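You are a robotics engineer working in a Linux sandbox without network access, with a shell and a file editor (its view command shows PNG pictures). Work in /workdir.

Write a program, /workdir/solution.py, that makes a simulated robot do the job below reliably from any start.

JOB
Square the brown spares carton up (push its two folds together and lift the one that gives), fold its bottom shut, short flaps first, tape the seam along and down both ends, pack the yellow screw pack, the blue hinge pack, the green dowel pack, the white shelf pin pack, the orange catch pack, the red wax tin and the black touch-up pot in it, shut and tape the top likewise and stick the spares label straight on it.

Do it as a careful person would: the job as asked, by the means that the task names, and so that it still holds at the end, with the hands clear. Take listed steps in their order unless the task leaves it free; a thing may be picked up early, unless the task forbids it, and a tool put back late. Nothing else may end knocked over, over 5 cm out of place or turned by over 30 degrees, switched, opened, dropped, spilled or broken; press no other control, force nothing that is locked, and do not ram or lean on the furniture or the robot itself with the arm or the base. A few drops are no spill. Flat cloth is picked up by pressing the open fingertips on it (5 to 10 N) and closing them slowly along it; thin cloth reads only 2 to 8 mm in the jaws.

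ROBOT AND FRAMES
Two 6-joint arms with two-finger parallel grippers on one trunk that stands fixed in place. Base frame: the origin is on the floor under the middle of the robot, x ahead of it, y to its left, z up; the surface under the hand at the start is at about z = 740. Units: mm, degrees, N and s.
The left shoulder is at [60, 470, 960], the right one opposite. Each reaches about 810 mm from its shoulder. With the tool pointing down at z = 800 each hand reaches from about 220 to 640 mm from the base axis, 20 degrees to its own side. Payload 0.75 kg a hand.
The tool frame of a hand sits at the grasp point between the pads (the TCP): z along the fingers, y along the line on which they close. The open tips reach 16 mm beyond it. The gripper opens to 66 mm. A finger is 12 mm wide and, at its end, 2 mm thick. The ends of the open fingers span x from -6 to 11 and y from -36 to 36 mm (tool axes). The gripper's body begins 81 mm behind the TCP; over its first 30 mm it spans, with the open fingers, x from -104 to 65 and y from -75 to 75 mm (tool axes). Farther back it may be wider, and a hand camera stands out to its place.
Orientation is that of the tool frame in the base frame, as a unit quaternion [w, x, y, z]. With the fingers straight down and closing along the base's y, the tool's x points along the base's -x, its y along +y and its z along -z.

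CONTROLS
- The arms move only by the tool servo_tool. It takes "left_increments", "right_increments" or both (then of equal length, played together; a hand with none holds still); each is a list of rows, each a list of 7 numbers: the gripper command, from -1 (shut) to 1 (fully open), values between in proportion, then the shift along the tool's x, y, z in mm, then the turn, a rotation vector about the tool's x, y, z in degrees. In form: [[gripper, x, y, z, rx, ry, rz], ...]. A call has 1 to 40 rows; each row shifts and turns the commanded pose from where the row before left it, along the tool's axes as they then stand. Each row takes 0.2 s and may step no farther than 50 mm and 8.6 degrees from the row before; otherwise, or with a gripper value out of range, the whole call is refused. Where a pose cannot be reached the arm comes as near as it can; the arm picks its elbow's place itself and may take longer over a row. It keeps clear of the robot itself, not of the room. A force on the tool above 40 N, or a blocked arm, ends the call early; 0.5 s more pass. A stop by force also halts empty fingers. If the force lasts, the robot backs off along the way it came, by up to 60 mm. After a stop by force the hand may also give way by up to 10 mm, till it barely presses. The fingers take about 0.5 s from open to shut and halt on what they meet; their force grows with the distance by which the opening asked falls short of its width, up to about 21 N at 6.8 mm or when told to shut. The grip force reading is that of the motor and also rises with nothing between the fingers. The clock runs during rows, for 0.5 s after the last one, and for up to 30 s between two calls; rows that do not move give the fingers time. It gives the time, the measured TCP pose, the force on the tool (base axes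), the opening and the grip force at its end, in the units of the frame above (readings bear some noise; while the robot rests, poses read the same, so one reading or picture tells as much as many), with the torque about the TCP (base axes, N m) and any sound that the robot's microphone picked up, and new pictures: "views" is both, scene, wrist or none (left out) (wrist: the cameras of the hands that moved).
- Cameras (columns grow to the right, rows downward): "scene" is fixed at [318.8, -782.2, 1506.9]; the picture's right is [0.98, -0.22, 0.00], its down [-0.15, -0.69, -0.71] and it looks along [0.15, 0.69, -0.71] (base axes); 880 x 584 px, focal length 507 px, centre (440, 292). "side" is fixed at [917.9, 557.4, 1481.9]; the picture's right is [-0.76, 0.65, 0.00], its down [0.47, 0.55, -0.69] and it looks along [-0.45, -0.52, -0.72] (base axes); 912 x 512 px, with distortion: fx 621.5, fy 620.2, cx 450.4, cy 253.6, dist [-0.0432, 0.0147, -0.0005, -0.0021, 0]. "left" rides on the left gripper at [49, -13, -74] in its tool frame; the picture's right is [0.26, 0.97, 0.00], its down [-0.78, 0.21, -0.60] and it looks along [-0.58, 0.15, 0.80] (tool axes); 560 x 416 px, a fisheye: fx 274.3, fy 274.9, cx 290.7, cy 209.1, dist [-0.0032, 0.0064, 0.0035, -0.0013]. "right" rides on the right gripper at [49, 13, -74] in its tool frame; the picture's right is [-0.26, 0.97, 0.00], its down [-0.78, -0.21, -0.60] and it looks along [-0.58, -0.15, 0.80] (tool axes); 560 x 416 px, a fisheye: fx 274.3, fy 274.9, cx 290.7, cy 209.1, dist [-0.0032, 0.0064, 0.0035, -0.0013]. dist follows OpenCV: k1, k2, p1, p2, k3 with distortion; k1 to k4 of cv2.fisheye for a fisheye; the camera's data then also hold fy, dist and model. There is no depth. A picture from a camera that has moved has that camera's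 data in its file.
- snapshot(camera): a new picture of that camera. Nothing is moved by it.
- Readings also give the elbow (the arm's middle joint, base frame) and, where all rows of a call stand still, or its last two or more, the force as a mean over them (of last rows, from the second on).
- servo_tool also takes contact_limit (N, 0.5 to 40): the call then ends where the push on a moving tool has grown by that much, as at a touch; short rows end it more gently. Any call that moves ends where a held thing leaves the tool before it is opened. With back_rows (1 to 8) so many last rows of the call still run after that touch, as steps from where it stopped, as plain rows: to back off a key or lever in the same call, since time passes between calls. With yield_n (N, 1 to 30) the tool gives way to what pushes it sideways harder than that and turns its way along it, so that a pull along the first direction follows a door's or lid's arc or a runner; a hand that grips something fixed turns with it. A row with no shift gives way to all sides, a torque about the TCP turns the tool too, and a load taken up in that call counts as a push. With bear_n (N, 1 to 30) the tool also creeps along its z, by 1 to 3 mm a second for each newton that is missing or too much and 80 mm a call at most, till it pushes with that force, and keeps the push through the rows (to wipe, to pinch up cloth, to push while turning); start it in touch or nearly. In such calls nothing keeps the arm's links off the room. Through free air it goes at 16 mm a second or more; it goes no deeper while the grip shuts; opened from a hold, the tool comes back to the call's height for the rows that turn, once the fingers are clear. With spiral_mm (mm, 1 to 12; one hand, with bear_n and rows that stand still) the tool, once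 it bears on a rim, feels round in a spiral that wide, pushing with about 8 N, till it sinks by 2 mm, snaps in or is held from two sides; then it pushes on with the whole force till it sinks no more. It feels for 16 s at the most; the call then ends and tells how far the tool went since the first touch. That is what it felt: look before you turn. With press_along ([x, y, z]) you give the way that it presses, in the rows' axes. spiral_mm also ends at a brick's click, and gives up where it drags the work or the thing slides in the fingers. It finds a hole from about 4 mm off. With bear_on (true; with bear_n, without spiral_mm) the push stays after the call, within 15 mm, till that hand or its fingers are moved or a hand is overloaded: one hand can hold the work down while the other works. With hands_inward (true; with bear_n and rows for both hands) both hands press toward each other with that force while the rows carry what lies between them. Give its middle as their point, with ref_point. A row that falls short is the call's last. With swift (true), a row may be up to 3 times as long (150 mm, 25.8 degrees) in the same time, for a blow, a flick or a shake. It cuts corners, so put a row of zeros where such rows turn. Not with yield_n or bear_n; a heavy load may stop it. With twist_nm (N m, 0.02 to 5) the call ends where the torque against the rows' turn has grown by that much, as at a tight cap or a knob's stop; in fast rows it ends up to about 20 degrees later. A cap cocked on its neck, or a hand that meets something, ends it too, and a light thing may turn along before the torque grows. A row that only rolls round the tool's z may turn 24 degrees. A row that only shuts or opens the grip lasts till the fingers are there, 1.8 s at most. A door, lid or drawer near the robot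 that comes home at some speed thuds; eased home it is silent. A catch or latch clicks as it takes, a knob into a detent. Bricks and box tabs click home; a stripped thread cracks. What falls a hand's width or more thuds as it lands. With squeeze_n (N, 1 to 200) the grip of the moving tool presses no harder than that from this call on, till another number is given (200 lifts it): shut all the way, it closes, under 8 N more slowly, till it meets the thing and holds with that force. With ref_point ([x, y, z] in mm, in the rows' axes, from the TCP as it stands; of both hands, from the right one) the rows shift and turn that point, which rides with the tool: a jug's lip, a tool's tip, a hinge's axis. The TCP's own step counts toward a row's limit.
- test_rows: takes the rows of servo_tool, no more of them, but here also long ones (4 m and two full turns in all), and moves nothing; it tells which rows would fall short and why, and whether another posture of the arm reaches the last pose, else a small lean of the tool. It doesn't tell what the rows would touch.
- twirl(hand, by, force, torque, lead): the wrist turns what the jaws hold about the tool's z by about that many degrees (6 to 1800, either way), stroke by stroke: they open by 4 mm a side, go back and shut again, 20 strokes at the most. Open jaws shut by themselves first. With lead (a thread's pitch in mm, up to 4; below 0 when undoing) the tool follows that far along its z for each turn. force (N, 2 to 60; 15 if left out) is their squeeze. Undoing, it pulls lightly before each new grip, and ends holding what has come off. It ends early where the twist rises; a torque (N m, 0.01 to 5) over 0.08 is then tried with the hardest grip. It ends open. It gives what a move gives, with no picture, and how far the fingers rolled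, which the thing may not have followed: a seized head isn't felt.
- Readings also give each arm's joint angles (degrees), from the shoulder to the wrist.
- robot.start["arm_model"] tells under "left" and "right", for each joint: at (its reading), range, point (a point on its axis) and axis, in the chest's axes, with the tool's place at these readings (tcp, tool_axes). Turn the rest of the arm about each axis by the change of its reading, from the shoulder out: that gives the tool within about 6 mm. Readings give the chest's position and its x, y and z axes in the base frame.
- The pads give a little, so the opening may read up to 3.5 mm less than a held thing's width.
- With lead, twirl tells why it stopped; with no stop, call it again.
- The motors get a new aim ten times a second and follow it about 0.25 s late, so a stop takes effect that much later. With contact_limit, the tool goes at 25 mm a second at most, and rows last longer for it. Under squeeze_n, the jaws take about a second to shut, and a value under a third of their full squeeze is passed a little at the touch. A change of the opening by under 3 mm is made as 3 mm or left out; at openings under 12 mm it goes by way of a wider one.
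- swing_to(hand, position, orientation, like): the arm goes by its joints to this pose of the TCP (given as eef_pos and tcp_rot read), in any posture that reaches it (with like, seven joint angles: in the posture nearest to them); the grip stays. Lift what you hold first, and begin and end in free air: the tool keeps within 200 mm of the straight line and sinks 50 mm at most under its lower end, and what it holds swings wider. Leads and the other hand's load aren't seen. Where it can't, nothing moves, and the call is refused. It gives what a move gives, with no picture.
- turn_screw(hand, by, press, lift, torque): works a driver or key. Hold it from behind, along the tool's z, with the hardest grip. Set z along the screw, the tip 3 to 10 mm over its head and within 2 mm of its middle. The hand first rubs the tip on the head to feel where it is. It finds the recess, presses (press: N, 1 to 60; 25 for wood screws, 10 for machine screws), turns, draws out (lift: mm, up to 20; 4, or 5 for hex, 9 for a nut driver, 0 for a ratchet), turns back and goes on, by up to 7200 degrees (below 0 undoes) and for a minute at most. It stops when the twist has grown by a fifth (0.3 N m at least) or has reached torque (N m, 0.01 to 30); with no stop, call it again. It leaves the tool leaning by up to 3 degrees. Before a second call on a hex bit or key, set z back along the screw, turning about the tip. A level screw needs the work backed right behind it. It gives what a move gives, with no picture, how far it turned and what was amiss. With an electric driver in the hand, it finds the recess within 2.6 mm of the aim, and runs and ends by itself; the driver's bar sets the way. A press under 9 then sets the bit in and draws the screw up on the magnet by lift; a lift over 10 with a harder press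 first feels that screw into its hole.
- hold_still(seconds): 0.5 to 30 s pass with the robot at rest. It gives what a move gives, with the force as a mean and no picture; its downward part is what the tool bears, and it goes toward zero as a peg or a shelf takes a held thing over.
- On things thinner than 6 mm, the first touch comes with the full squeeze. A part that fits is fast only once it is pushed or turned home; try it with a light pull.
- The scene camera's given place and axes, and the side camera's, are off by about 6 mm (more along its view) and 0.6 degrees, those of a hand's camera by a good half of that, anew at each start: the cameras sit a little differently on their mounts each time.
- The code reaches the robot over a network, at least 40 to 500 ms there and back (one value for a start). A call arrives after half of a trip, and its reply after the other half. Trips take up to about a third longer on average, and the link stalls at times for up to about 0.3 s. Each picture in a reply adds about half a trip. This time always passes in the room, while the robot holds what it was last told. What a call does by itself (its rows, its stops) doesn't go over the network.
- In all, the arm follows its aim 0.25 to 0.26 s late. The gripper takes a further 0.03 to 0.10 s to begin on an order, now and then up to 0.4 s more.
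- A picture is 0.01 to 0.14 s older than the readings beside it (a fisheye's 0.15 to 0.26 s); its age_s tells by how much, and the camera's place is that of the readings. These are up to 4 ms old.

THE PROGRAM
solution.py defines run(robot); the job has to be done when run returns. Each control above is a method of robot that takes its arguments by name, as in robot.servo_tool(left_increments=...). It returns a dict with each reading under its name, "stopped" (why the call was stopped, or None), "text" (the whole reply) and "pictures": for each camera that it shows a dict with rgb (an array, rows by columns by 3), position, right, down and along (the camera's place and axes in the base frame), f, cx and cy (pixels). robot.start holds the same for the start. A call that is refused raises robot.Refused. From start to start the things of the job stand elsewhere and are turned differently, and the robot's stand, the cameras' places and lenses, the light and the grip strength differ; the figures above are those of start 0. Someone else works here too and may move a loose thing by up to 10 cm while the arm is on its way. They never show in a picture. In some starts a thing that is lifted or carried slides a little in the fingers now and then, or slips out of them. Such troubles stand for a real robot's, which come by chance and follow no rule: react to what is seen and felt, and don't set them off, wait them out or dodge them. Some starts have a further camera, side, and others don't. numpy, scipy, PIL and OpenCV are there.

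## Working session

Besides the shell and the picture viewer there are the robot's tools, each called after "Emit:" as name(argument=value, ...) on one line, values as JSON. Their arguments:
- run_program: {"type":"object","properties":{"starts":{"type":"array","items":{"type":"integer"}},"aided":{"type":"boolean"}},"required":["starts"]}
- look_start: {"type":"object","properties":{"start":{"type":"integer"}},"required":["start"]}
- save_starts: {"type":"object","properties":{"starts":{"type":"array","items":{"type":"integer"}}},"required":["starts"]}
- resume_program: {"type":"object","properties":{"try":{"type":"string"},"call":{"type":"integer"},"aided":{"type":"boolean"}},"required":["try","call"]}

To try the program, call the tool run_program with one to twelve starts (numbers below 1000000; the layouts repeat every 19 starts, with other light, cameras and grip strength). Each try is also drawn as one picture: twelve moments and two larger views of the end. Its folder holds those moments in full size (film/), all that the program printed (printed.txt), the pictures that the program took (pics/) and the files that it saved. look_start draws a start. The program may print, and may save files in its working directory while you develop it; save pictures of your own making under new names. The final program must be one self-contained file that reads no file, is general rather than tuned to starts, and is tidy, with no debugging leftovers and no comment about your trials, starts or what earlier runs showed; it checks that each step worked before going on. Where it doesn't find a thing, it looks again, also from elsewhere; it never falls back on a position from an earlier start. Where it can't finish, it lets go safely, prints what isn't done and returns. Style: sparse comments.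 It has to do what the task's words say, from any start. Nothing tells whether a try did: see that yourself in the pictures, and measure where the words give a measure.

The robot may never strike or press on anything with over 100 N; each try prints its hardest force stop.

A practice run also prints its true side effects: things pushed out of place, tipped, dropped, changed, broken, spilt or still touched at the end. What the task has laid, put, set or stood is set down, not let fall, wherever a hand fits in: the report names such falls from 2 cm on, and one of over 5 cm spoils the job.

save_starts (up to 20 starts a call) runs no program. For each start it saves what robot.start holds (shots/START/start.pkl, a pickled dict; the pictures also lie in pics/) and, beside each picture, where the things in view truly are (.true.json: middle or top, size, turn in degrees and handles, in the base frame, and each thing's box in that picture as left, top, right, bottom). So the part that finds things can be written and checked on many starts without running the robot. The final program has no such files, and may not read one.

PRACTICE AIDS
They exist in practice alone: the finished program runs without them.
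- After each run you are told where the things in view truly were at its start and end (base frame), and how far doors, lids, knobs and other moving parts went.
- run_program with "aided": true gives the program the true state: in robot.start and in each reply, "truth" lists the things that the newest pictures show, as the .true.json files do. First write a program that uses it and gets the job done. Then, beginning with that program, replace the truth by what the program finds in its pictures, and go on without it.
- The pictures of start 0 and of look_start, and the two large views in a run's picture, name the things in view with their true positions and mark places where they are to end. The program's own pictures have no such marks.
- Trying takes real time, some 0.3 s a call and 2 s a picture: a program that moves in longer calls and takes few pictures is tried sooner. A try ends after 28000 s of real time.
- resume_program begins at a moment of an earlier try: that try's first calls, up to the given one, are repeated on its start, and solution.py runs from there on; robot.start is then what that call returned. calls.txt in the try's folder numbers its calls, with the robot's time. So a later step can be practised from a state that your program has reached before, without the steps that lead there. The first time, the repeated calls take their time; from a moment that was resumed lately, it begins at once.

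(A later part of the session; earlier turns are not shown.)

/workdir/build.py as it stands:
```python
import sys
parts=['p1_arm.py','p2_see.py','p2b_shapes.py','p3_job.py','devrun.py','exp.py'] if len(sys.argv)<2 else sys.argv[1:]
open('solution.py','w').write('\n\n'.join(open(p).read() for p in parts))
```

```bash
cd /workdir; ls; wc -l p*.py devrun.py exp.py build.py dry.py vt.py
```

```text
__pycache__
ba.py
build.py
c2.py
cam.py
core.py
d0.py
d1.py
devrun.py
dry.py
dx.py
exp.py
kin.py
lay.py
lays.py
mk.py
old
p1_arm.py
p2_see.py
p2b_shapes.py
p3_job.py
pics
runs
sh.py
shots
show.py
solution.py
start0
t1.py
t2.py
t3.py
t4.py
t5.py
t6.py
t7.py
tools.py
v
vt.py
vv.py
  281 p1_arm.py
  308 p2_see.py
   70 p2b_shapes.py
  382 p3_job.py
   56 devrun.py
   24 exp.py
    3 build.py
   29 dry.py
   25 vt.py
 1178 total
```

```bash
cd /workdir; cat p1_arm.py
```

```text
import cv2
import numpy as np
from scipy import sparse
from scipy.ndimage import gaussian_filter1d, maximum_filter1d
from scipy.sparse.csgraph import connected_components
from scipy.sparse.linalg import spsolve
from scipy.spatial.distance import cdist
from scipy.spatial.transform import Rotation

X, Y, Z = np.eye(3)
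HANDS = ('left', 'right')
SIDE = {'left': -1, 'right': 1}
TABLE = 740.0


class Stuck(Exception):
    """A step could not be done."""


def sn(a):
    return np.sin(np.radians(a))


def cs(a):
    return np.cos(np.radians(a))


def vec(*v):
    return np.array(v, float)


def norm(v):
    return float(np.linalg.norm(v))


def unit(v):
    return np.asarray(v, float) / norm(v)


def wrap(a, period=360):
    return (a + period / 2) % period - period / 2


def steps(a, b, size):
    return np.linspace(a, b, int(np.ceil(norm(np.subtract(b, a)) / size - 1e-3)) + 1)[1:]


def heading(v):
    return float(np.degrees(np.arctan2(v[1], v[0])))


def rot(axis, a):
    x, y, z = axis
    K = np.array([[0, -z, y], [z, 0, -x], [-y, x, 0]])
    return np.eye(3) + sn(a) * K + (1 - cs(a)) * K @ K


def spin(v):
    return Rotation.from_rotvec(v, degrees=True).as_matrix()


def turn_between(A, B):
    return Rotation.from_matrix(A.T @ B).as_rotvec(degrees=True)


def frame(z, x=None, y=None):
    z = unit(z)
    x = np.cross(y, z) if x is None else x - z * (x @ z)
    return np.column_stack([unit(x), np.cross(z, unit(x)), z])


def tool(azimuth=0, lean=0, roll=0):
    """Fingers down, tipped by lean toward the azimuth."""
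    return rot(Z, azimuth) @ rot(Y, 180 - lean) @ rot(Z, roll)


def tip_at(p, R, y=0):
    return p - R @ vec(0, y, 16)


# ---------------------------------------------------------------- arms

SHOULDER = {'left': vec(60, 470, 960), 'right': vec(60, -470, 960)}
JOINT_SIGN = {'left': vec(-1, 1, 1, -1, 1, -1), 'right': np.ones(6)}
LOW, HIGH = vec(-175, -104, 19, -175, -105, -175), vec(175, 70, 178, 175, 126, 175)
UPPER, FORE, HAND, KINK = 305.86, 300.0, 199.7, 11.23
GIVE = vec(0.78, 0.27, 0.24, 0.9, 0.8, 1.5)  # degrees a joint yields per N m
DRAG = vec(0.2, 0.48, 0.42, 0.05, 0.05, 0.35)  # degrees it trails by friction
SAG = vec(0, 0.155, 0.24, 0.3, 0.3, 0)


def chain(h, q):
    A, upper, fore = rot(Z, q[0]), q[1] + KINK, q[1] + q[2]
    elbow = SHOULDER[h] + UPPER * A @ vec(sn(upper), 0, cs(upper))
    B = A @ rot(Y, fore)
    wrist = elbow + FORE * B[:, 2]
    C = B @ rot(Z, q[3])
    D = C @ rot(Y, q[4])
    axes = np.array([Z, A[:, 1], A[:, 1], B[:, 2], C[:, 1], D[:, 2]])
    points = np.array([SHOULDER[h], SHOULDER[h], elbow, wrist, wrist, wrist])
    return wrist + HAND * D[:, 2], D @ rot(Z, q[5]), axes, points


def fk(h, q):
    return chain(h, q)[:2]


def ik(h, p, R, flipped=False):
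    w = p - HAND * R[:, 2] - SHOULDER[h]
    c = (w @ w - UPPER ** 2 - FORE ** 2) / (2 * UPPER * FORE)
    e = np.arccos(np.clip(c, -1, 1))
    upper = np.arctan2(np.hypot(*w[:2]), w[2]) - np.arctan2(FORE * np.sin(e), UPPER + FORE * np.cos(e))
    M = (rot(Z, heading(w)) @ rot(Y, np.degrees(upper + e))).T @ R
    s = -1 if flipped else 1
    return vec(heading(w), np.degrees(upper) - KINK, np.degrees(e) + KINK,
               heading(s * M[:, 2]), s * np.degrees(np.arccos(np.clip(M[2, 2], -1, 1))), heading(s * vec(-M[2, 0], M[2, 1])))


def reach(h, p, q):
    """Brings the tool to p with the wrist joints as they are in q."""
    for _ in range(6):
        at, _, axes, points = chain(h, q)
        q[:3] += np.clip(np.degrees(np.linalg.solve(np.cross(axes[:3], at - points[:3]).T, p - at)), -15, 15)
    return q


def eased(h, p, R):
    """Leans the tool away from the shoulder as far as the reach requires."""
    for _ in range(50):
        if norm(p - HAND * R[:, 2] - SHOULDER[h]) < 593:
            break
        R = rot(unit(np.cross(R[:, 2], p - SHOULDER[h])), 0.7) @ R
    return R


def margin(q):
    return min((q - LOW).min(), (HIGH - q).min())


def torques(h, q, wrench):
    p, _, axes, points = chain(h, q)
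    return np.cross(axes, p - points) @ wrench[:3] / 1000 + axes @ wrench[3:]


def own_weight(h, q):
    hand = np.r_[-8 * Z, np.cross(fk(h, q)[1] @ vec(-0.015, 0, -0.11), -8 * Z)]
    fore = 1.05 * sn(q[1] + q[2])
    return torques(h, q, hand) + vec(0, 3.2 * sn(q[1] + KINK) + fore, fore, 0, 0, 0)


class Arm:
    """Joint readings plus offset are the true angles; commands allow for give, friction and sag."""

    def __init__(self, h):
        self.h, self.offset, self.grip = h, np.zeros(6), 1.0

    def read(self, reply):
        h = self.h
        R = Rotation.from_quat(np.roll(reply[h + '_tcp_rot'], -1)).as_matrix()
        self.q = ik(h, vec(*reply[h + '_eef_pos']), R, reply[h + '_joint angles'][5] < 0)
        self.p, self.R = fk(h, self.q + self.offset)
        self.width = reply[h + '_width']

    def rebase(self, q):
        self.goal, self.loaded, self.sent = q.copy(), q.copy(), q.copy()
        self.load, self.way, self.trim = np.zeros((3, 6))

    @property
    def aim(self):
        return fk(self.h, self.goal + self.offset)

    @property
    def miss(self):
        return self.p - self.aim[0]

    def row(self, q, load):
        loaded = q + GIVE * torques(self.h, q + self.offset, load)
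        self.way = np.clip(self.way + (loaded - self.loaded) / 0.15, -1, 1)
        self.trim = self.trim * np.exp(-np.abs(q - self.goal).max() / 15)
        send = loaded + DRAG * self.way - SAG * own_weight(self.h, q) + self.trim
        (pa, Ra), (pb, Rb) = fk(self.h, self.sent), fk(self.h, send)
        self.goal, self.loaded, self.sent, self.load = q, loaded, send, load
        return np.r_[self.grip, Ra.T @ (pb - pa), turn_between(Ra, Rb)].tolist()

    def plan(self, p=None, R=None, grip=None, force=None):
        """Returns the way to a waypoint as a function of 0..1, and its length in mm, degrees and N."""
        (p0, R0), way, f0 = self.aim, [self.goal + self.offset], self.load
        p = p0 if p is None else vec(*p)
        R = eased(self.h, p, R0 if R is None else R)
        f = f0 if force is None else np.r_[force, np.zeros(6 - len(force))]
        self.grip = self.grip if grip is None else grip
        flipped = self.goal[4] < 0
        turn, change = turn_between(R0, R), ik(self.h, p, R, flipped) - way[0]
        wide = norm(turn) > 60 or np.abs(change[3:]).max() > 80
        marks = np.linspace(0, 1, 2 + int(max(norm(p - p0) / 20, np.abs(change).max() / 6)))
        for s in marks[1:]:
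            at = p0 + (p - p0) * s
            q = reach(self.h, at, way[0] + change * s) if wide else ik(self.h, at, R0 @ spin(turn * s), flipped)
            if margin(q) < 0 or np.abs(q - way[-1]).max() > 35:
                raise Stuck(f'the {self.h} hand cannot reach {np.round(p)}')
            way.append(q)
        poses = [fk(self.h, q)[1] for q in way]
        swept = max(norm(turn_between(A, B)) for A, B in zip(poses, poses[1:])) / marks[1]
        return (lambda s: (vec(*(np.interp(s, marks, j) for j in np.transpose(way))) - self.offset, f0 + (f - f0) * s),
                (norm(p - p0), swept, norm(f - f0)))


class Body:
    def __init__(self, robot):
        self.robot, self.heard = robot, []
        self.arm = {h: Arm(h) for h in HANDS}
        self.left, self.right = self.arm['left'], self.arm['right']
        self.mount = {name: np.zeros(6) for name in robot.start['pictures']}
        self.gain = {name: np.ones(3) for name in self.mount}
        self.take(robot.start)
        for arm in self.arm.values():
            arm.rebase(arm.q)

    def take(self, reply):
        self.reply = reply
        self.heard += (reply.get('heard') or '').split(', ')
        for arm in self.arm.values():
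            arm.read(reply)
        return reply

    def swing(self, h, q):
        """Goes by the joints to these readings, which also makes the commanded pose known."""
        p, R = fk(h, q)
        self.take(self.robot.swing_to(hand=h, position=p.tolist(), like=np.insert(q * JOINT_SIGN[h], 2, 0).tolist(),
                                      orientation=np.roll(Rotation.from_matrix(R).as_quat(), 1).tolist()))
        self.arm[h].rebase(q)

    def resync(self, h):
        self.swing(h, self.arm[h].q)

    def send(self, rows, **options):
        for i in range(0, len(next(iter(rows.values()))), 40):
            reply = self.take(self.robot.servo_tool(**{h + '_increments': r[i:i + 40] for h, r in rows.items()}, **options))
            if reply['stopped']:
                for arm in self.arm.values():
                    if arm.h in rows or 'its limit' in reply['stopped']:
                        arm.rebase(arm.q)
                raise Stuck(reply['stopped'])

    def go(self, *ways, step=30, turn=6, hold=1, settle=0, tol=1.2, **options):
        """Each way maps hands to (position, orientation, grip, force exerted); what is left out stays."""
        rows = {h: [] for way in ways for h in way}
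        saved = {h: dict(vars(self.arm[h])) for h in rows}
        try:
            for way in ways:
                plans = {h: self.arm[h].plan(*way.get(h, ())) for h in rows}
                n = int(np.ceil(max(1, *(max(d / step, a / turn, f / 3) for _, (d, a, f) in plans.values()))))
                for h, (at, _) in plans.items():
                    rows[h] += [self.arm[h].row(*at((i + 1) / n)) for i in range(n)]
        except Stuck:
            for h in rows:
                vars(self.arm[h]).update(saved[h])
            raise
        self.send({h: r + self.still(h, hold) for h, r in rows.items()}, **options)
        for _ in range(settle):
            off = [self.arm[h] for h in rows if norm(self.arm[h].miss) > tol]
            if not off:
                break
            for arm in off:
                arm.trim = np.clip(arm.trim + arm.goal - arm.q, -2.5, 2.5)
            self.send({arm.h: [arm.row(arm.goal, arm.load)] + self.still(arm.h, 1) for arm in off})

    def still(self, h, n):
        return [[float(self.arm[h].grip), 0, 0, 0, 0, 0, 0]] * n

    def move(self, h, *waypoints, **options):
        self.go(*({h: w} for w in waypoints), **options)

    def jaws(self, hands, grip, **options):
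        self.go({h: (None, None, grip) for h in hands}, hold=3, **options)

    def shifted(self, h, d):
        return self.arm[h].aim[0] + d,

    def wait(self, seconds):
        self.take(self.robot.hold_still(seconds=seconds))
```

```bash
cd /workdir; cat p2_see.py
```

```text
# ---------------------------------------------------------------- cameras

TABLE_RGB = vec(106, 136, 118)
# ranges of hue, saturation and brightness, once the table has been balanced to its own colour
COLOURS = {'table': (95, 180, 0.1, 0.4, 45, 230), 'card': (22, 45, 0.22, 0.57, 50, 999), 'tape': (26, 44, 0.57, 1, 70, 999),
           'yellow': (45, 66, 0.35, 1, 90, 999), 'orange': (11, 28, 0.52, 1, 110, 999), 'red': (-20, 11, 0.35, 1, 70, 999),
           'green': (110, 155, 0.42, 1, 60, 999), 'blue': (200, 240, 0.35, 1, 70, 999), 'white': (0, 360, 0, 0.17, 135, 999),
           'black': (0, 360, 0, 1, 0, 68), 'robot': (0, 360, 0, 0.25, 0, 95)}


def block(p, R, low, high, flare=(0, 0, 0, 0)):
    """A solid as six planes; its sides (-x, -y, +x, +y) may flare out behind its front face."""
    A = np.vstack([-np.eye(3), np.eye(3)])
    A[[0, 1, 3, 4], 2] = flare
    b = np.r_[np.negative(low), high] + A[:, 2] * high[2] * [1, 1, 0, 1, 1, 0]
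    return A @ R.T, b + A @ R.T @ p


def robot_solids(h, q, width):
    p, R, axes, points = chain(h, q)
    w = width / 2
    solids = [block(p, R, (-9, w - 2, -75), (13, w + 6, 19), (0.42, 0, 0.42, 0.5)),
              block(p, R, (-9, -w - 6, -75), (13, 2 - w, 19), (0.42, 0.5, 0.42, 0)),
              block(p, R, (-36, -80, -110), (36, 80, -58)), block(p, R, (-120, -35, -150), (0, 35, -85))]
    for a, b in zip((points[0] - 130 * Z, points[0], points[2], points[3]), (points[0], points[2], points[3], p - 105 * R[:, 2])):
        solids.append(block(a, frame(b - a, y=axes[1]), (-50, -55, -45), (50, 55, norm(b - a) + 45 * (len(solids) < 7))))
    return solids


class View:
    """A picture, with the camera's pose corrected by what the calibration has found."""

    def __init__(self, bot, name, picture):
        self.name, self.rgb = name, picture['rgb']
        self.told = vec(*picture['position']), frame(picture['along'], x=vec(*picture['right']))
        self.f, self.c = vec(picture['f'], picture.get('fy', picture['f'])), vec(picture['cx'], picture['cy'])
        self.k, self.fisheye = picture.get('dist', np.zeros(5)), picture.get('model') == 'fisheye'
        self.arms = {h: (arm.q, arm.width) for h, arm in bot.arm.items()}
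        self.locate(bot)
        self.balance(bot.gain[name])

    def balance(self, gain):
        image = cv2.GaussianBlur(self.rgb * np.float32(gain), (0, 0), 0.6)
        self.hsv = cv2.cvtColor(image, cv2.COLOR_RGB2HSV)
        self.tones = cv2.transform(np.log(image + 25), np.array([[0.3, 0.5, 0.2], [1.5, -1.5, 0], [0, -1.5, 1.5]]))

    def colour(self, *names):
        h, s, v = np.moveaxis(self.hsv, -1, 0)
        return np.any([((h - h0) % 360 <= h1 - h0) & (s0 <= s) & (s <= s1) & (v0 <= v) & (v <= v1)
                       for h0, h1, s0, s1, v0, v1 in map(COLOURS.get, names)], 0).astype(np.float32)

    def locate(self, bot, extra=0):
        p, R = self.told
        if self.name in HANDS:
            q = self.arms[self.name][0]
            (p0, R0), (p1, R1) = fk(self.name, q), fk(self.name, q + bot.arm[self.name].offset)
            p, R = p1 + R1 @ R0.T @ (p - p0), R1 @ R0.T @ R
        fix = bot.mount[self.name] + extra
        self.p, self.R = p + R @ fix[:3], R @ spin(fix[3:])
        self.solids = [s for h, (q, width) in self.arms.items() for s in robot_solids(h, q + bot.arm[h].offset, width)]

    def pixel(self, P):
        v, k = (P - self.p) @ self.R, self.k
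        if self.fisheye:
            r = np.hypot(v[..., 0], v[..., 1]) + 1e-9
            t = np.arctan2(r, v[..., 2])
            u = v[..., :2] * (t * np.polyval([k[3], k[2], k[1], k[0], 1], np.minimum(t * t, 2)) / r)[..., None]
        else:
            x, y = np.moveaxis(v[..., :2] / np.maximum(v[..., 2:], 1), -1, 0)
            r2 = np.minimum(x * x + y * y, 2)
            g = np.polyval([k[4], k[1], k[0], 1], r2) + 2 * (k[2] * y + k[3] * x)
            u = np.stack([x * g + k[3] * r2, y * g + k[2] * r2], -1)
        return u * self.f + self.c

    def framed(self, u):
        inside = (u > 3).all(-1) & (u < np.subtract(self.rgb.shape[1::-1], 4)).all(-1)
        return inside & (np.linalg.norm(u - self.c, axis=-1) < 272) if self.fisheye else inside

    def shows(self, P, solids=(), now=True):
        """Tells which points are in the picture and hidden neither by the robot nor by these solids."""
        seen = self.framed(self.pixel(P)) | (not now)
        for A, b in (*self.solids * now, *solids):
            room, rate = b - A @ self.p, (P - self.p) @ A.T + 1e-9
            if room.min() < 0:
                t = room / rate
                seen &= np.where(rate < 0, t, 0).max(-1) >= np.where(rate > 0, t, 1).min(-1).clip(None, 0.995)
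        return seen

    def sample(self, image, u):
        flat = u.reshape(-1, 2).astype(np.float32)
        flat = np.resize(flat, (len(flat) // 1000 + 1, 1000, 2))
        values = cv2.remap(image, flat, None, cv2.INTER_LINEAR, borderMode=cv2.BORDER_REPLICATE)
        return values.reshape(-1, *image.shape[2:])[:u.size // 2].reshape(u.shape[:-1] + image.shape[2:])


def plane(xs, ys, z):
    return np.stack(np.broadcast_arrays(xs[:, None], ys, z), -1).astype(float)


def landmarks(view):
    """Features of the table as seen from straight above, each with its place and descriptor."""
    size, xs, ys = 1.2, np.arange(800, 230, -1.2), np.arange(750, -650, -1.2)
    grey = cv2.GaussianBlur(cv2.cvtColor(view.rgb, cv2.COLOR_RGB2GRAY), (0, 0), 0.6)
    coarse = plane(xs[::4], ys[::4], TABLE + 10)
    mask = view.shows(coarse) & (np.linalg.norm(coarse - view.p, axis=-1) < 2.1 * (view.p[2] - TABLE))
    mask = cv2.resize(cv2.erode(mask.astype(np.uint8), np.ones((3, 3))), (len(ys), len(xs)))
    keys, found = cv2.SIFT_create(1500, contrastThreshold=0.008).detectAndCompute(
        view.sample(grey, view.pixel(plane(xs, ys, TABLE + 10))), mask)
    keep = [i for i, key in enumerate(keys) if key.size < 25]
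    spots = np.array([(*keys[i].pt, keys[i].angle) for i in keep]).reshape(-1, 3)
    places = np.c_[xs[0] - (spots[:, 1] - 0.25) * size, ys[0] - (spots[:, 0] - 0.25) * size, np.full(len(keep), TABLE + 10)]
    return places, spots[:, 2], found[keep] if keep else np.zeros((0, 128), np.float32)


def matches(a, b):
    if min(len(a[0]), len(b[0])) < 12:
        return np.zeros((0, 2), int)
    near = (cdist(a[0], b[0], 'chebyshev') < 80) & (np.abs(wrap(a[1][:, None] - b[1])) < 25)
    gap = np.where(near, (a[2] ** 2).sum(1)[:, None] + (b[2] ** 2).sum(1) - 2 * a[2] @ b[2].T, 1e6)
    best, second = np.partition(gap, 1)[:, :2].T
    pairs = np.c_[np.arange(len(gap)), gap.argmin(1)][(best < 0.5 * second) & (best < 220 ** 2)]
    if len(pairs) < 12:
        return pairs[:0]
    agree = cv2.findHomography(a[0][pairs[:, 0], :2], b[0][pairs[:, 1], :2], cv2.RANSAC, 6)[1].ravel() > 0
    return pairs[agree & (agree.sum() >= 10)]


def tracks(views):
    """Landmarks seen in several views: for each sighting its view, its landmark and its place on the table."""
    found = [landmarks(view) for view in views]
    first = np.cumsum([0] + [len(f[0]) for f in found])
    links = np.vstack([matches(found[i], found[j]) + first[[i, j]] for i in range(len(views)) for j in range(i)])
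    mark = connected_components(sparse.coo_matrix((np.ones(len(links)), links.T), (first[-1],) * 2), directed=False)[1]
    source = np.repeat(np.arange(len(views)), np.diff(first))
    count = np.bincount(mark)
    clean = np.bincount(np.unique(np.c_[mark, source], axis=0)[:, 0]) == count
    keep = (clean & (count >= 3))[mark]
    return source[keep], np.unique(mark[keep], return_inverse=True)[1], np.vstack([f[0] for f in found])[keep]


def calibrate(bot, views):
    """Finds the joints' offsets and the cameras' true mounts from what many views show in common."""
    source, mark, place = tracks(views)
    n, m, names = len(views), len(mark), list(bot.mount)
    P = np.column_stack([np.bincount(mark, v) for v in place.T]) / np.bincount(mark)[:, None]
    sight = place - np.array([v.p for v in views])[source]
    sight = np.einsum('nji,nj->ni', np.array([v.R for v in views])[source], sight / np.linalg.norm(sight, axis=1)[:, None])
    green = np.zeros(m)
    for i, v in enumerate(views):
        green[source == i] = v.sample(cv2.erode(v.colour('table'), np.ones((9, 9))), v.pixel(place[source == i]))
    bare = np.bincount(mark, green) > 0.9 * np.bincount(mark)
    focal = np.array([v.f[0] for v in views])[source]
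    doubt = np.array([(2, 0.7, 0.7, 4, 4, 4)] * 2 + [vec(5, 5, 9, 0.6, 0.6, 0.6) * (0.55 if k in HANDS else 1) for k in names]
                     + [(0.5, 0.5, 0.5, 0.08, 0.08, 0.08)] * n)
    x = np.array([bot.arm[h].offset for h in HANDS] + list(bot.mount.values()) + [np.zeros(6)] * n)
    for it in range(25):
        moves = np.zeros((n, 6, len(x), 6))
        for i, v in enumerate(views):
            for k in (2 + names.index(v.name), i - n):
                moves[i, :3, k, :3], moves[i, 3:, k, 3:] = v.R, np.radians(v.R)
            if v.name in HANDS:
                _, _, axes, points = chain(v.name, v.arms[v.name][0] + bot.arm[v.name].offset)
                moves[i, :, HANDS.index(v.name)] = np.radians(np.c_[np.cross(axes, v.p - points), axes].T)
        way = P[mark] - np.array([v.p for v in views])[source]
        far = np.linalg.norm(way, axis=1)[:, None]
        ray = np.einsum('nij,nj->ni', np.array([v.R for v in views])[source], sight)
        error = np.linalg.norm(way / far - ray, axis=1) * focal
        weight = (2 * focal / np.hypot(1, error / max(0.5, 15 * 0.75 ** it)))[:, None, None]
        by_place = weight * (np.eye(3) - ray[:, :, None] * ray[:, None]) / far[:, :, None]
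        by_view = np.concatenate([-by_place, weight * np.cross(np.eye(3), ray[:, None])], 2)
        J = sparse.hstack([sparse.bsr_matrix((by_view, source, np.arange(m + 1)), (3 * m, 6 * n)) @ sparse.csr_matrix(moves.reshape(6 * n, -1)),
                           sparse.bsr_matrix((by_place, mark, np.arange(m + 1)), (3 * m, P.size))]).tocsr()
        level = np.where(bare & (np.abs(P[:, 2] - TABLE) < 8) & (it > 12), 1 / 9, 1e-4)
        prior = np.r_[doubt.ravel() ** -2, np.c_[np.full((len(P), 2), 1e-6), level].ravel()]
        pull = J.T @ (weight[:, 0] * (way / far - ray)).ravel() + prior * np.r_[x.ravel(), ((P - TABLE) * Z).ravel()]
        step = spsolve((J.T @ J + sparse.diags(prior)).tocsc(), pull)
        x, P = x - step[:x.size].reshape(-1, 6), P - step[x.size:].reshape(-1, 3)
        bot.left.offset, bot.right.offset = x[:2]
        bot.mount.update(zip(names, x[2:]))
        for v, extra in zip(views, x[-n:]):
            v.locate(bot, extra)
    DBG.update(x=x, P=P, bare=bare, error=error, source=source)
    return {name: sum((error[source == i] < 1).sum() for i, v in enumerate(views) if v.name == name) for name in names}


def balance(bot, views):
    table = plane(np.arange(310, 680, 5), np.arange(-500, 500, 5), TABLE)
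    for name in bot.gain:
        own = [v for v in views if v.name == name]
        green = np.vstack([v.sample(v.rgb, u)[v.sample(v.colour('table'), u) > 0.99] for v in own for u in [v.pixel(table[v.shows(table)])]])
        if len(green) > 100:
            bot.gain[name] = TABLE_RGB / np.median(green, 0)
        for v in own:
            v.balance(bot.gain[name])


# ---------------------------------------------------------------- finding things

class Shape:
    """How a thing should look: short pieces of its edges, coloured spots on its faces, and solids that hide them."""

    def __init__(self, p, R, size):
        self.p, self.R, self.size = p, R, size
        self.edges, self.spots, self.solids = np.zeros((0, 2, 3)), {}, []

    def line(self, *corners):
        at = np.vstack([corners[0], *(steps(a, b, self.size) for a, b in zip(corners, corners[1:]))]) @ self.R.T + self.p
        self.edges = np.vstack([self.edges, np.stack([at[:-1], at[1:]], 1)])

    def paint(self, colour, spots):
        self.spots[colour] = np.vstack([*self.spots.get(colour, []), np.reshape(spots, (-1, 3)) @ self.R.T + self.p])

    def frame(self, o, e, f, colour=None):
        """A rectangle about o with the half sides e and f."""
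        self.line(o - e - f, o + e - f, o + e + f, o - e + f, o - e - f)
        if colour:
            s, t = (np.linspace(-1, 1, 2 * int(norm(d) / self.size + 1.5) + 1)[1::2] for d in (e, f))
            self.paint(colour, o + s[:, None, None] * e + t[:, None] * f)

    def panel(self, o, e, f, colour):
        self.frame(o, e, f, colour)
        half = vec(norm(e) - 0.5, norm(f) - 0.5, 0.1)
        self.solids.append(block(self.p + self.R @ o, self.R @ frame(np.cross(e, f), x=e), -half, half))

    def box(self, o, half, colour, top=None):
        for i, s in ((0, 1), (0, -1), (1, 1), (1, -1), (2, 1)):
            n, e, f = np.roll(np.diag(half), -i, 0)
            self.panel(o + s * n, e, f, top if i == 2 else colour)

    def drum(self, o, radius, height, colour, top=None):
        """An upright cylinder below the point o."""
        around = np.array([rot(Z, a)[0] for a in np.arange(0, 361, 20)])
        self.line(*o + radius * around)
        if top:
            self.paint(top, o + radius * np.vstack([0.75 * around[::2], 0.4 * around[::3]]))
        if height:
            self.line(*o + radius * around - height * Z)
            self.paint(colour, [o + radius * around - k * height * Z for k in (0.3, 0.7)])
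            A = np.vstack([around, Z, -Z]) @ self.R.T
            self.solids.append((A, A @ (self.p + self.R @ o) + np.r_[np.full(len(around), radius - 1), 0, height]))


def search(model, x, views, shift, turn):
    """Slides and turns the shape over the table to where its colours agree best with the pictures."""
    x, size = vec(*x), max(4, shift / 12)
    grid = plane(*[np.arange(-shift, shift + 1, size)] * 2, 0).reshape(-1, 1, 3)
    colours = list(model(x).spots)
    maps = [{c: cv2.blur(np.maximum(v.colour(*c.split()), 0.5 * v.colour('robot')), (3, 3)) for c in colours} for v in views]
    best = (-1,)
    for yaw in np.linspace(-turn, turn, 1 + 2 * int(np.ceil(turn / 6))):
        shape, score, count = model(np.r_[x[:2], x[2] + yaw, x[3:]]), np.zeros(len(grid)), 1e-9
        for v, seen in zip(views, maps):
            for c, P in shape.spots.items():
                P = P[v.shows(P, shape.solids, shift < 50)]
                u = v.pixel(P + grid)
                weight = 1e5 / max(norm(shape.p - v.p), 350) ** 2
                score, count = score + weight * np.where(v.framed(u), v.sample(seen[c], u), 0.5).sum(1), count + weight * len(P)
        score = score / count - 0.01 * (np.linalg.norm(grid[:, 0], axis=1) / shift + abs(yaw) / (turn + 1))
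        best = max(best, (score.max(), *grid[score.argmax(), 0, :2], yaw))
    x[:3] += best[1:]
    return (x, best[0]) if size == 4 else search(model, x, views, 1.5 * size, min(turn, 6))


def ridges(view, u, normal, offsets, colours):
    """Strength of the edges along each normal, where one side has one of these colours."""
    at = u[:, None] + offsets[:, None] * normal[:, None]
    along, side = normal[:, None, ::-1] * (1.5, -1.5), normal[:, None] * 0.8
    slope = np.linalg.norm(sum(view.sample(view.tones, at + side + k * along) - view.sample(view.tones, at - side + k * along)
                               for k in (-1, 0, 1)), axis=-1) / 3
    own, robot = view.colour(*colours), view.colour('robot') * ('black' not in colours)
    fits = np.maximum(view.sample(own, at + 3 * side), view.sample(own, at - 3 * side))
    clear = 1 - np.maximum(view.sample(robot, at + 4 * side), view.sample(robot, at - 4 * side))
    peak = (slope == maximum_filter1d(slope, 7)) & (slope > 0.04) & view.framed(at)
    return peak * fits * clear * slope / (slope + 0.1)


def fit(model, x, spread, views):
    """Moves the shape's parameters till its edges lie on the pictures' edges; also gives the share that do."""
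    x, start, free = vec(*x), vec(*x), np.flatnonzero(spread)
    spread = vec(*spread)[free]
    for width, blur in ((18, 1.8), (9, 1.2), (5, 0.8)):
        shape, offsets, J, S = model(x), np.arange(-width, width, 1 / 3), [], []
        middle = shape.edges.mean(1)
        moved = np.array([model(x + 0.01 * e).edges.mean(1) for e in np.eye(len(x))[free]])
        for v in views:
            seen = v.shows(middle, shape.solids)
            u, normal = v.pixel(middle[seen]), np.diff(v.pixel(shape.edges[seen]), axis=1)[:, 0, ::-1] * (1, -1)
            length = np.linalg.norm(normal, axis=1)[:, None]
            normal /= length
            J.append(((v.pixel(moved[:, seen]) - u) * normal).sum(-1).T / 0.01)
            S.append(ridges(v, u, normal, offsets, ' '.join(shape.spots).split()) * np.minimum(length / 3, 1))
        J, S, dx = np.vstack(J), np.vstack(S), np.zeros(len(free))
        soft = np.pad(gaussian_filter1d(S, 3 * blur), ((0, 0), (1, 1)))
        for k in [*range(len(free))] * 2 * (width > 5):
            tries = np.linspace(-1, 1, 61) * spread[k] * width / 18
            cells = ((J @ dx)[:, None] + J[:, k, None] * (tries - dx[k]) + width) * 3 + 1.5
            score = np.take_along_axis(soft, cells.clip(0, soft.shape[1] - 1).astype(int), 1).sum(0)
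            dx[k] = tries[(score - 1e-3 * np.abs(tries) / spread[k]).argmax()]
        for _ in range(12):
            near = S * np.exp(-0.5 * ((offsets - (J @ dx)[:, None]) / blur) ** 2)
            weight, found = near.max(1), offsets[near.argmax(1)]
            dx = np.linalg.solve(J.T * weight @ J + np.diag(4 / spread ** 2), J.T @ (weight * found) + (start - x)[free] * 4 / spread ** 2)
        x[free] += dx
    DBG.update(n=len(weight), sd=np.sqrt(np.diag(np.linalg.inv(J.T * weight @ J + np.diag(4 / spread ** 2)))))
    return x, (weight > 0.15).sum() / (len(weight) + 10)


DBG = {}
```

```bash
cd /workdir; cat p2b_shapes.py; cat devrun.py; cat build.py
```

```text
# ---------------------------------------------------------------- the things

LONG, WIDE, HIGH_WALL, FLAP, CARD = 122.0, 87.0, 101.0, 87.0, 3.5  # half sizes between mid-planes; wall, flap, thickness
RIM = {'bottom': TABLE + 186.5, 'top': TABLE + 103}  # height of the long flaps' creases with that end up
BOARD, FLOOR, FEEDER, HANDLE = TABLE + 9, TABLE + 7.5, TABLE + 84, TABLE + 38
# size, and the size of the white label on top
SPARES = {'yellow screw pack': ((72, 48, 35), (63, 36)), 'blue hinge pack': ((76, 44, 26), (67, 33)),
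          'green dowel pack': ((68, 45, 40), (60, 33)), 'white shelf pin pack': ((56, 40, 30), (49, 30)),
          'orange catch pack': ((64, 40, 28), (57, 29)), 'red wax tin': ((52, 52, 24), (45, 45)),
          'black touch-up pot': ((42, 42, 40), (34, 34))}


def flat_shape(x):
    """The folded carton, placed by the middle of the wall that lies on the table."""
    shape = Shape(vec(x[0], x[1], TABLE), rot(Z, x[2]), 10)
    for s in (-1, 1):
        shape.line(vec(47, 50 * s, 12), vec(47, 133.5 * s, 12), vec(-118, 133.5 * s, 8), vec(-118, 50 * s, 8))
        shape.line(vec(51, 50 * s, 13), vec(51, 137.5 * s, 13), vec(286, 137.5 * s, 12), vec(286, 50 * s, 12))
    shape.line(vec(-121, -47, 6), vec(-121, 47, 6))
    shape.line(vec(289, -47, 11), vec(289, 47, 11))
    shape.paint('card', plane(np.linspace(-112, 280, 17), np.linspace(-127, 127, 11), 11))
    return shape


def carton_shape(x, end, lying=False):
    """The carton with that end up, or toward the robot: x holds the pose, the shear and that end's four flap angles."""
    shear, flaps = x[3], x[4:]
    if lying:
        shape = Shape(vec(x[0], x[1], TABLE + CARD / 2 + WIDE * sn(shear)) - rot(Z, x[2])[:, 1] * HIGH_WALL / 2, rot(Z, x[2]) @ rot(X, 90), 12)
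    else:
        shape = Shape(vec(x[0], x[1], RIM[end]), rot(Z, x[2]), 12)
    across = vec(cs(shear), sn(shear), 0)
    sides = [(s * LONG * X, across, s * np.cross(across, Z), WIDE, 4) for s in (-1, 1)] + [(s * WIDE * across, X, s * Y, LONG, 0) for s in (-1, 1)]
    for (middle, along, out, half, drop), angle in zip(sides, flaps):
        wall = middle + out * CARD / 2
        depth = HIGH_WALL + (2 if end == 'top' else -drop)
        shape.panel(wall - Z * (depth + drop) / 2, along * (half + CARD / 2), Z * (depth - drop) / 2, 'card tape')
        up = (Z * cs(angle) - out * sn(angle)) * FLAP / 2
        shape.panel(middle - Z * drop + up, along * (half - 4), up, 'card tape')
        if end == 'bottom':
            shape.panel(wall - Z * (depth + FLAP / 2 - 0.75), along * (half - 4), Z * (FLAP / 2 - 0.75), 'card tape')
    return shape


def spare_shape(x, name):
    """One of the spares standing upright: x holds its pose and the height of its foot."""
    (length, width, height), label = SPARES[name]
    shape, colour = Shape(vec(x[0], x[1], x[3]), rot(Z, x[2]), 6), name.split()[0]
    if length == width:
        shape.drum(Z * height, length / 2, height, colour)
        shape.drum(Z * height, label[0] / 2, 0, None, 'white')
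    else:
        shape.box(Z * height / 2, vec(length, width, height) / 2, colour)
        shape.frame(Z * height, X * label[0] / 2, Y * label[1] / 2, 'white')
    return shape


def label_shape(x):
    shape = Shape(vec(x[0], x[1], x[3]), rot(Z, x[2]), 6)
    shape.frame(0 * Z, 57 * X, 38 * Y, 'white')
    return shape


def gun_shape(p, R, g=(131, 29, 29, 36, 54, 235.5, -29, 29, 12, 10, 1, 0, 64, 11.5, 14)):
    shape = Shape(p, R, 8)
    shape.drum(vec(*g[:3]), g[3], 0, None, 'red')
    shape.drum(vec(*g[:3]), g[4], 48, 'tape')
    shape.drum(vec(*g[5:8]), g[8], 0, None, 'black')
    shape.box(vec(*g[9:12]), vec(*g[12:15]), 'red', 'red')
    return shape
"dev only: truth eyes, state log for resume"
import pickle,glob,copy,os
np.set_printoptions(precision=1,suppress=True,linewidth=200)
DQ0={'left':vec(0.25,-0.05,-0.07,-1.2,0.2,-2.13)*JOINT_SIGN['left'],'right':vec(1.8,-0.09,0.24,-4.,-1.56,-2.18)}
LOG=[]; T={}; MEM={}
_take=Body.take
def take(self,r):
    if LOG is not None and hasattr(self.left,'goal'): pass
    return _take(self,r)
def truth(bot,cam='scene'):
    r=bot.robot.snapshot(camera=cam)
    now={t['name'].replace('brown spares carton ','').replace('brown spares ',''):t for t in r.get('truth',[])}; T.update(now); return now
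def mark(bot,name):
    truth(bot); LOG.append((bot.reply['t'],name,{h:copy.deepcopy(vars(a)) for h,a in bot.arm.items()},dict(T),copy.deepcopy(MEM))); pickle.dump(LOG,open('log.pkl','wb'))
    print('MARK',name,'t=%.1f'%bot.reply['t'])
def begin(robot,run=None,name=None):
    bot=Body(robot) if not run else None
    if run:
        L=pickle.load(open(glob.glob(f'/workdir/runs/{run}*/log.pkl')[0],'rb')); i=max(k for k,l in enumerate(L) if l[1]==name); LOG.extend(L[:i+1])
        bot=Body.__new__(Body); bot.robot=robot; bot.heard=[]; bot.arm={h:Arm(h) for h in HANDS}; bot.left,bot.right=bot.arm['left'],bot.arm['right']
        for h,a in bot.arm.items(): vars(a).update(L[i][2][h])
        T.update(L[i][3]); MEM.update(L[i][4]); bot.wait(0.5)
    else:
        for h,a in bot.arm.items(): a.offset=DQ0[h]; bot.resync(h)
    return bot
def true_pose(bot,kind):
    any('carton' in truth(bot,cam) for cam in ('scene','side','left','right')); c=T['carton']
    if kind=='flat': return Place([*c['centre'][:2],c['yaw']],TABLE)
    if kind=='side':
        l,r=(vec(*T[k]['centre']) for k in ('left wall','right wall')); return Place([*(l+r)[:2]/2,-90+wrap(heading(r-l)+90,180)],TABLE)
    yaw=-60+wrap(c['yaw']+60,180); p=vec(*c['centre'])+rot(Z,yaw)[:,1]*(87 if kind=='bottom' else -87)
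    return Place([p[0],p[1],yaw],RIM[kind])
def report(bot,B=None,tag=''):
    now=truth(bot); c=now.get('carton'); R=np.eye(3) if B is None else B.R
    print(tag,'  ',c and (c['centre'],c['yaw'],c['tilt']),' '.join(''.join(w[0] for w in k.split())+':%.0f'%t['now'] for k,t in sorted(now.items()) if 'now' in t),'missL',bot.left.miss@R,'R',bot.right.miss@R,[h for h in bot.heard if h]); bot.heard=[]
def true_gun(bot):
    truth(bot); t=T.get('red carton tape gun',{'handles':[[345,-384,778]],'yaw':2}); H=t['handles'][0]; return Place([H[0],H[1],t['yaw']],H[2])
def gun_in_hand(bot):
    any('red carton tape gun' in truth(bot,c) for c in('scene','side','right')); t=T['red carton tape gun']; H=np.array(t['handles'][0]); d=np.array(t['centre'])-H
    y=-bot.right.R[:,1]; e=d-y*(d@y); ang=np.degrees(np.arctan2(d@y,norm(e)))-10.7
    x=unit(e)*cs(ang)+y*sn(ang); y=unit(y-x*(x@y)); G=np.c_[x,y,np.cross(x,y)]
    return H,G,ang,np.degrees(np.arctan2(-bot.right.R[:,2]@G[:,2],bot.right.R[:,2]@unit(e))),(bot.right.p-H)@G
def gunstate(bot,B):
    H,G,tw,phi,grip=gun_in_hand(bot); r=H+G@ROLLER
    print('  roller',(r-B.o)@B.R,'lam %.0f oop %.0f phi %.0f tw %.0f'%(np.degrees(np.arcsin(G[:,0]@B.a)),np.degrees(np.arcsin(G[:,0]@B.b)),phi,tw),grip,'w',bot.right.width,'miss',bot.right.miss@B.R,[h for h in bot.heard if h]); bot.heard=[]
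def true_item(bot,name):
    truth(bot); t=T[name]; return Place([*t['centre'][:2],t['yaw']],t['foot_top_z'][0])
def items(bot,B):
    now=truth(bot,'left')
    for k in SPARES:
        if k in now: t=now[k]; print('  ',k[:6],(vec(*t['centre'])-B.o)@B.R,t['yaw'],t['tilt'],t['foot_top_z'])
def inspect(bot,B):
    bot.move('left',(B.at(-120,150,150),tool(B.yaw-30,30),1),(B.at(-165,10,40),tool(B.yaw-10,5),1)); truth(bot,'left')
    bot.move('left',(B.at(-120,150,150),tool(B.yaw-30,30),1)); rest(bot,['left'])
    bot.move('right',(B.at(170,-20,150),tool(B.yaw+150,0),1),(B.at(165,-10,30),tool(B.yaw+170,0),1)); truth(bot,'right')
    bot.move('right',(B.at(170,-20,150),)); rest(bot); truth(bot); truth(bot,'side')
import sys
parts=['p1_arm.py','p2_see.py','p2b_shapes.py','p3_job.py','devrun.py','exp.py'] if len(sys.argv)<2 else sys.argv[1:]
open('solution.py','w').write('\n\n'.join(open(p).read() for p in parts))
```

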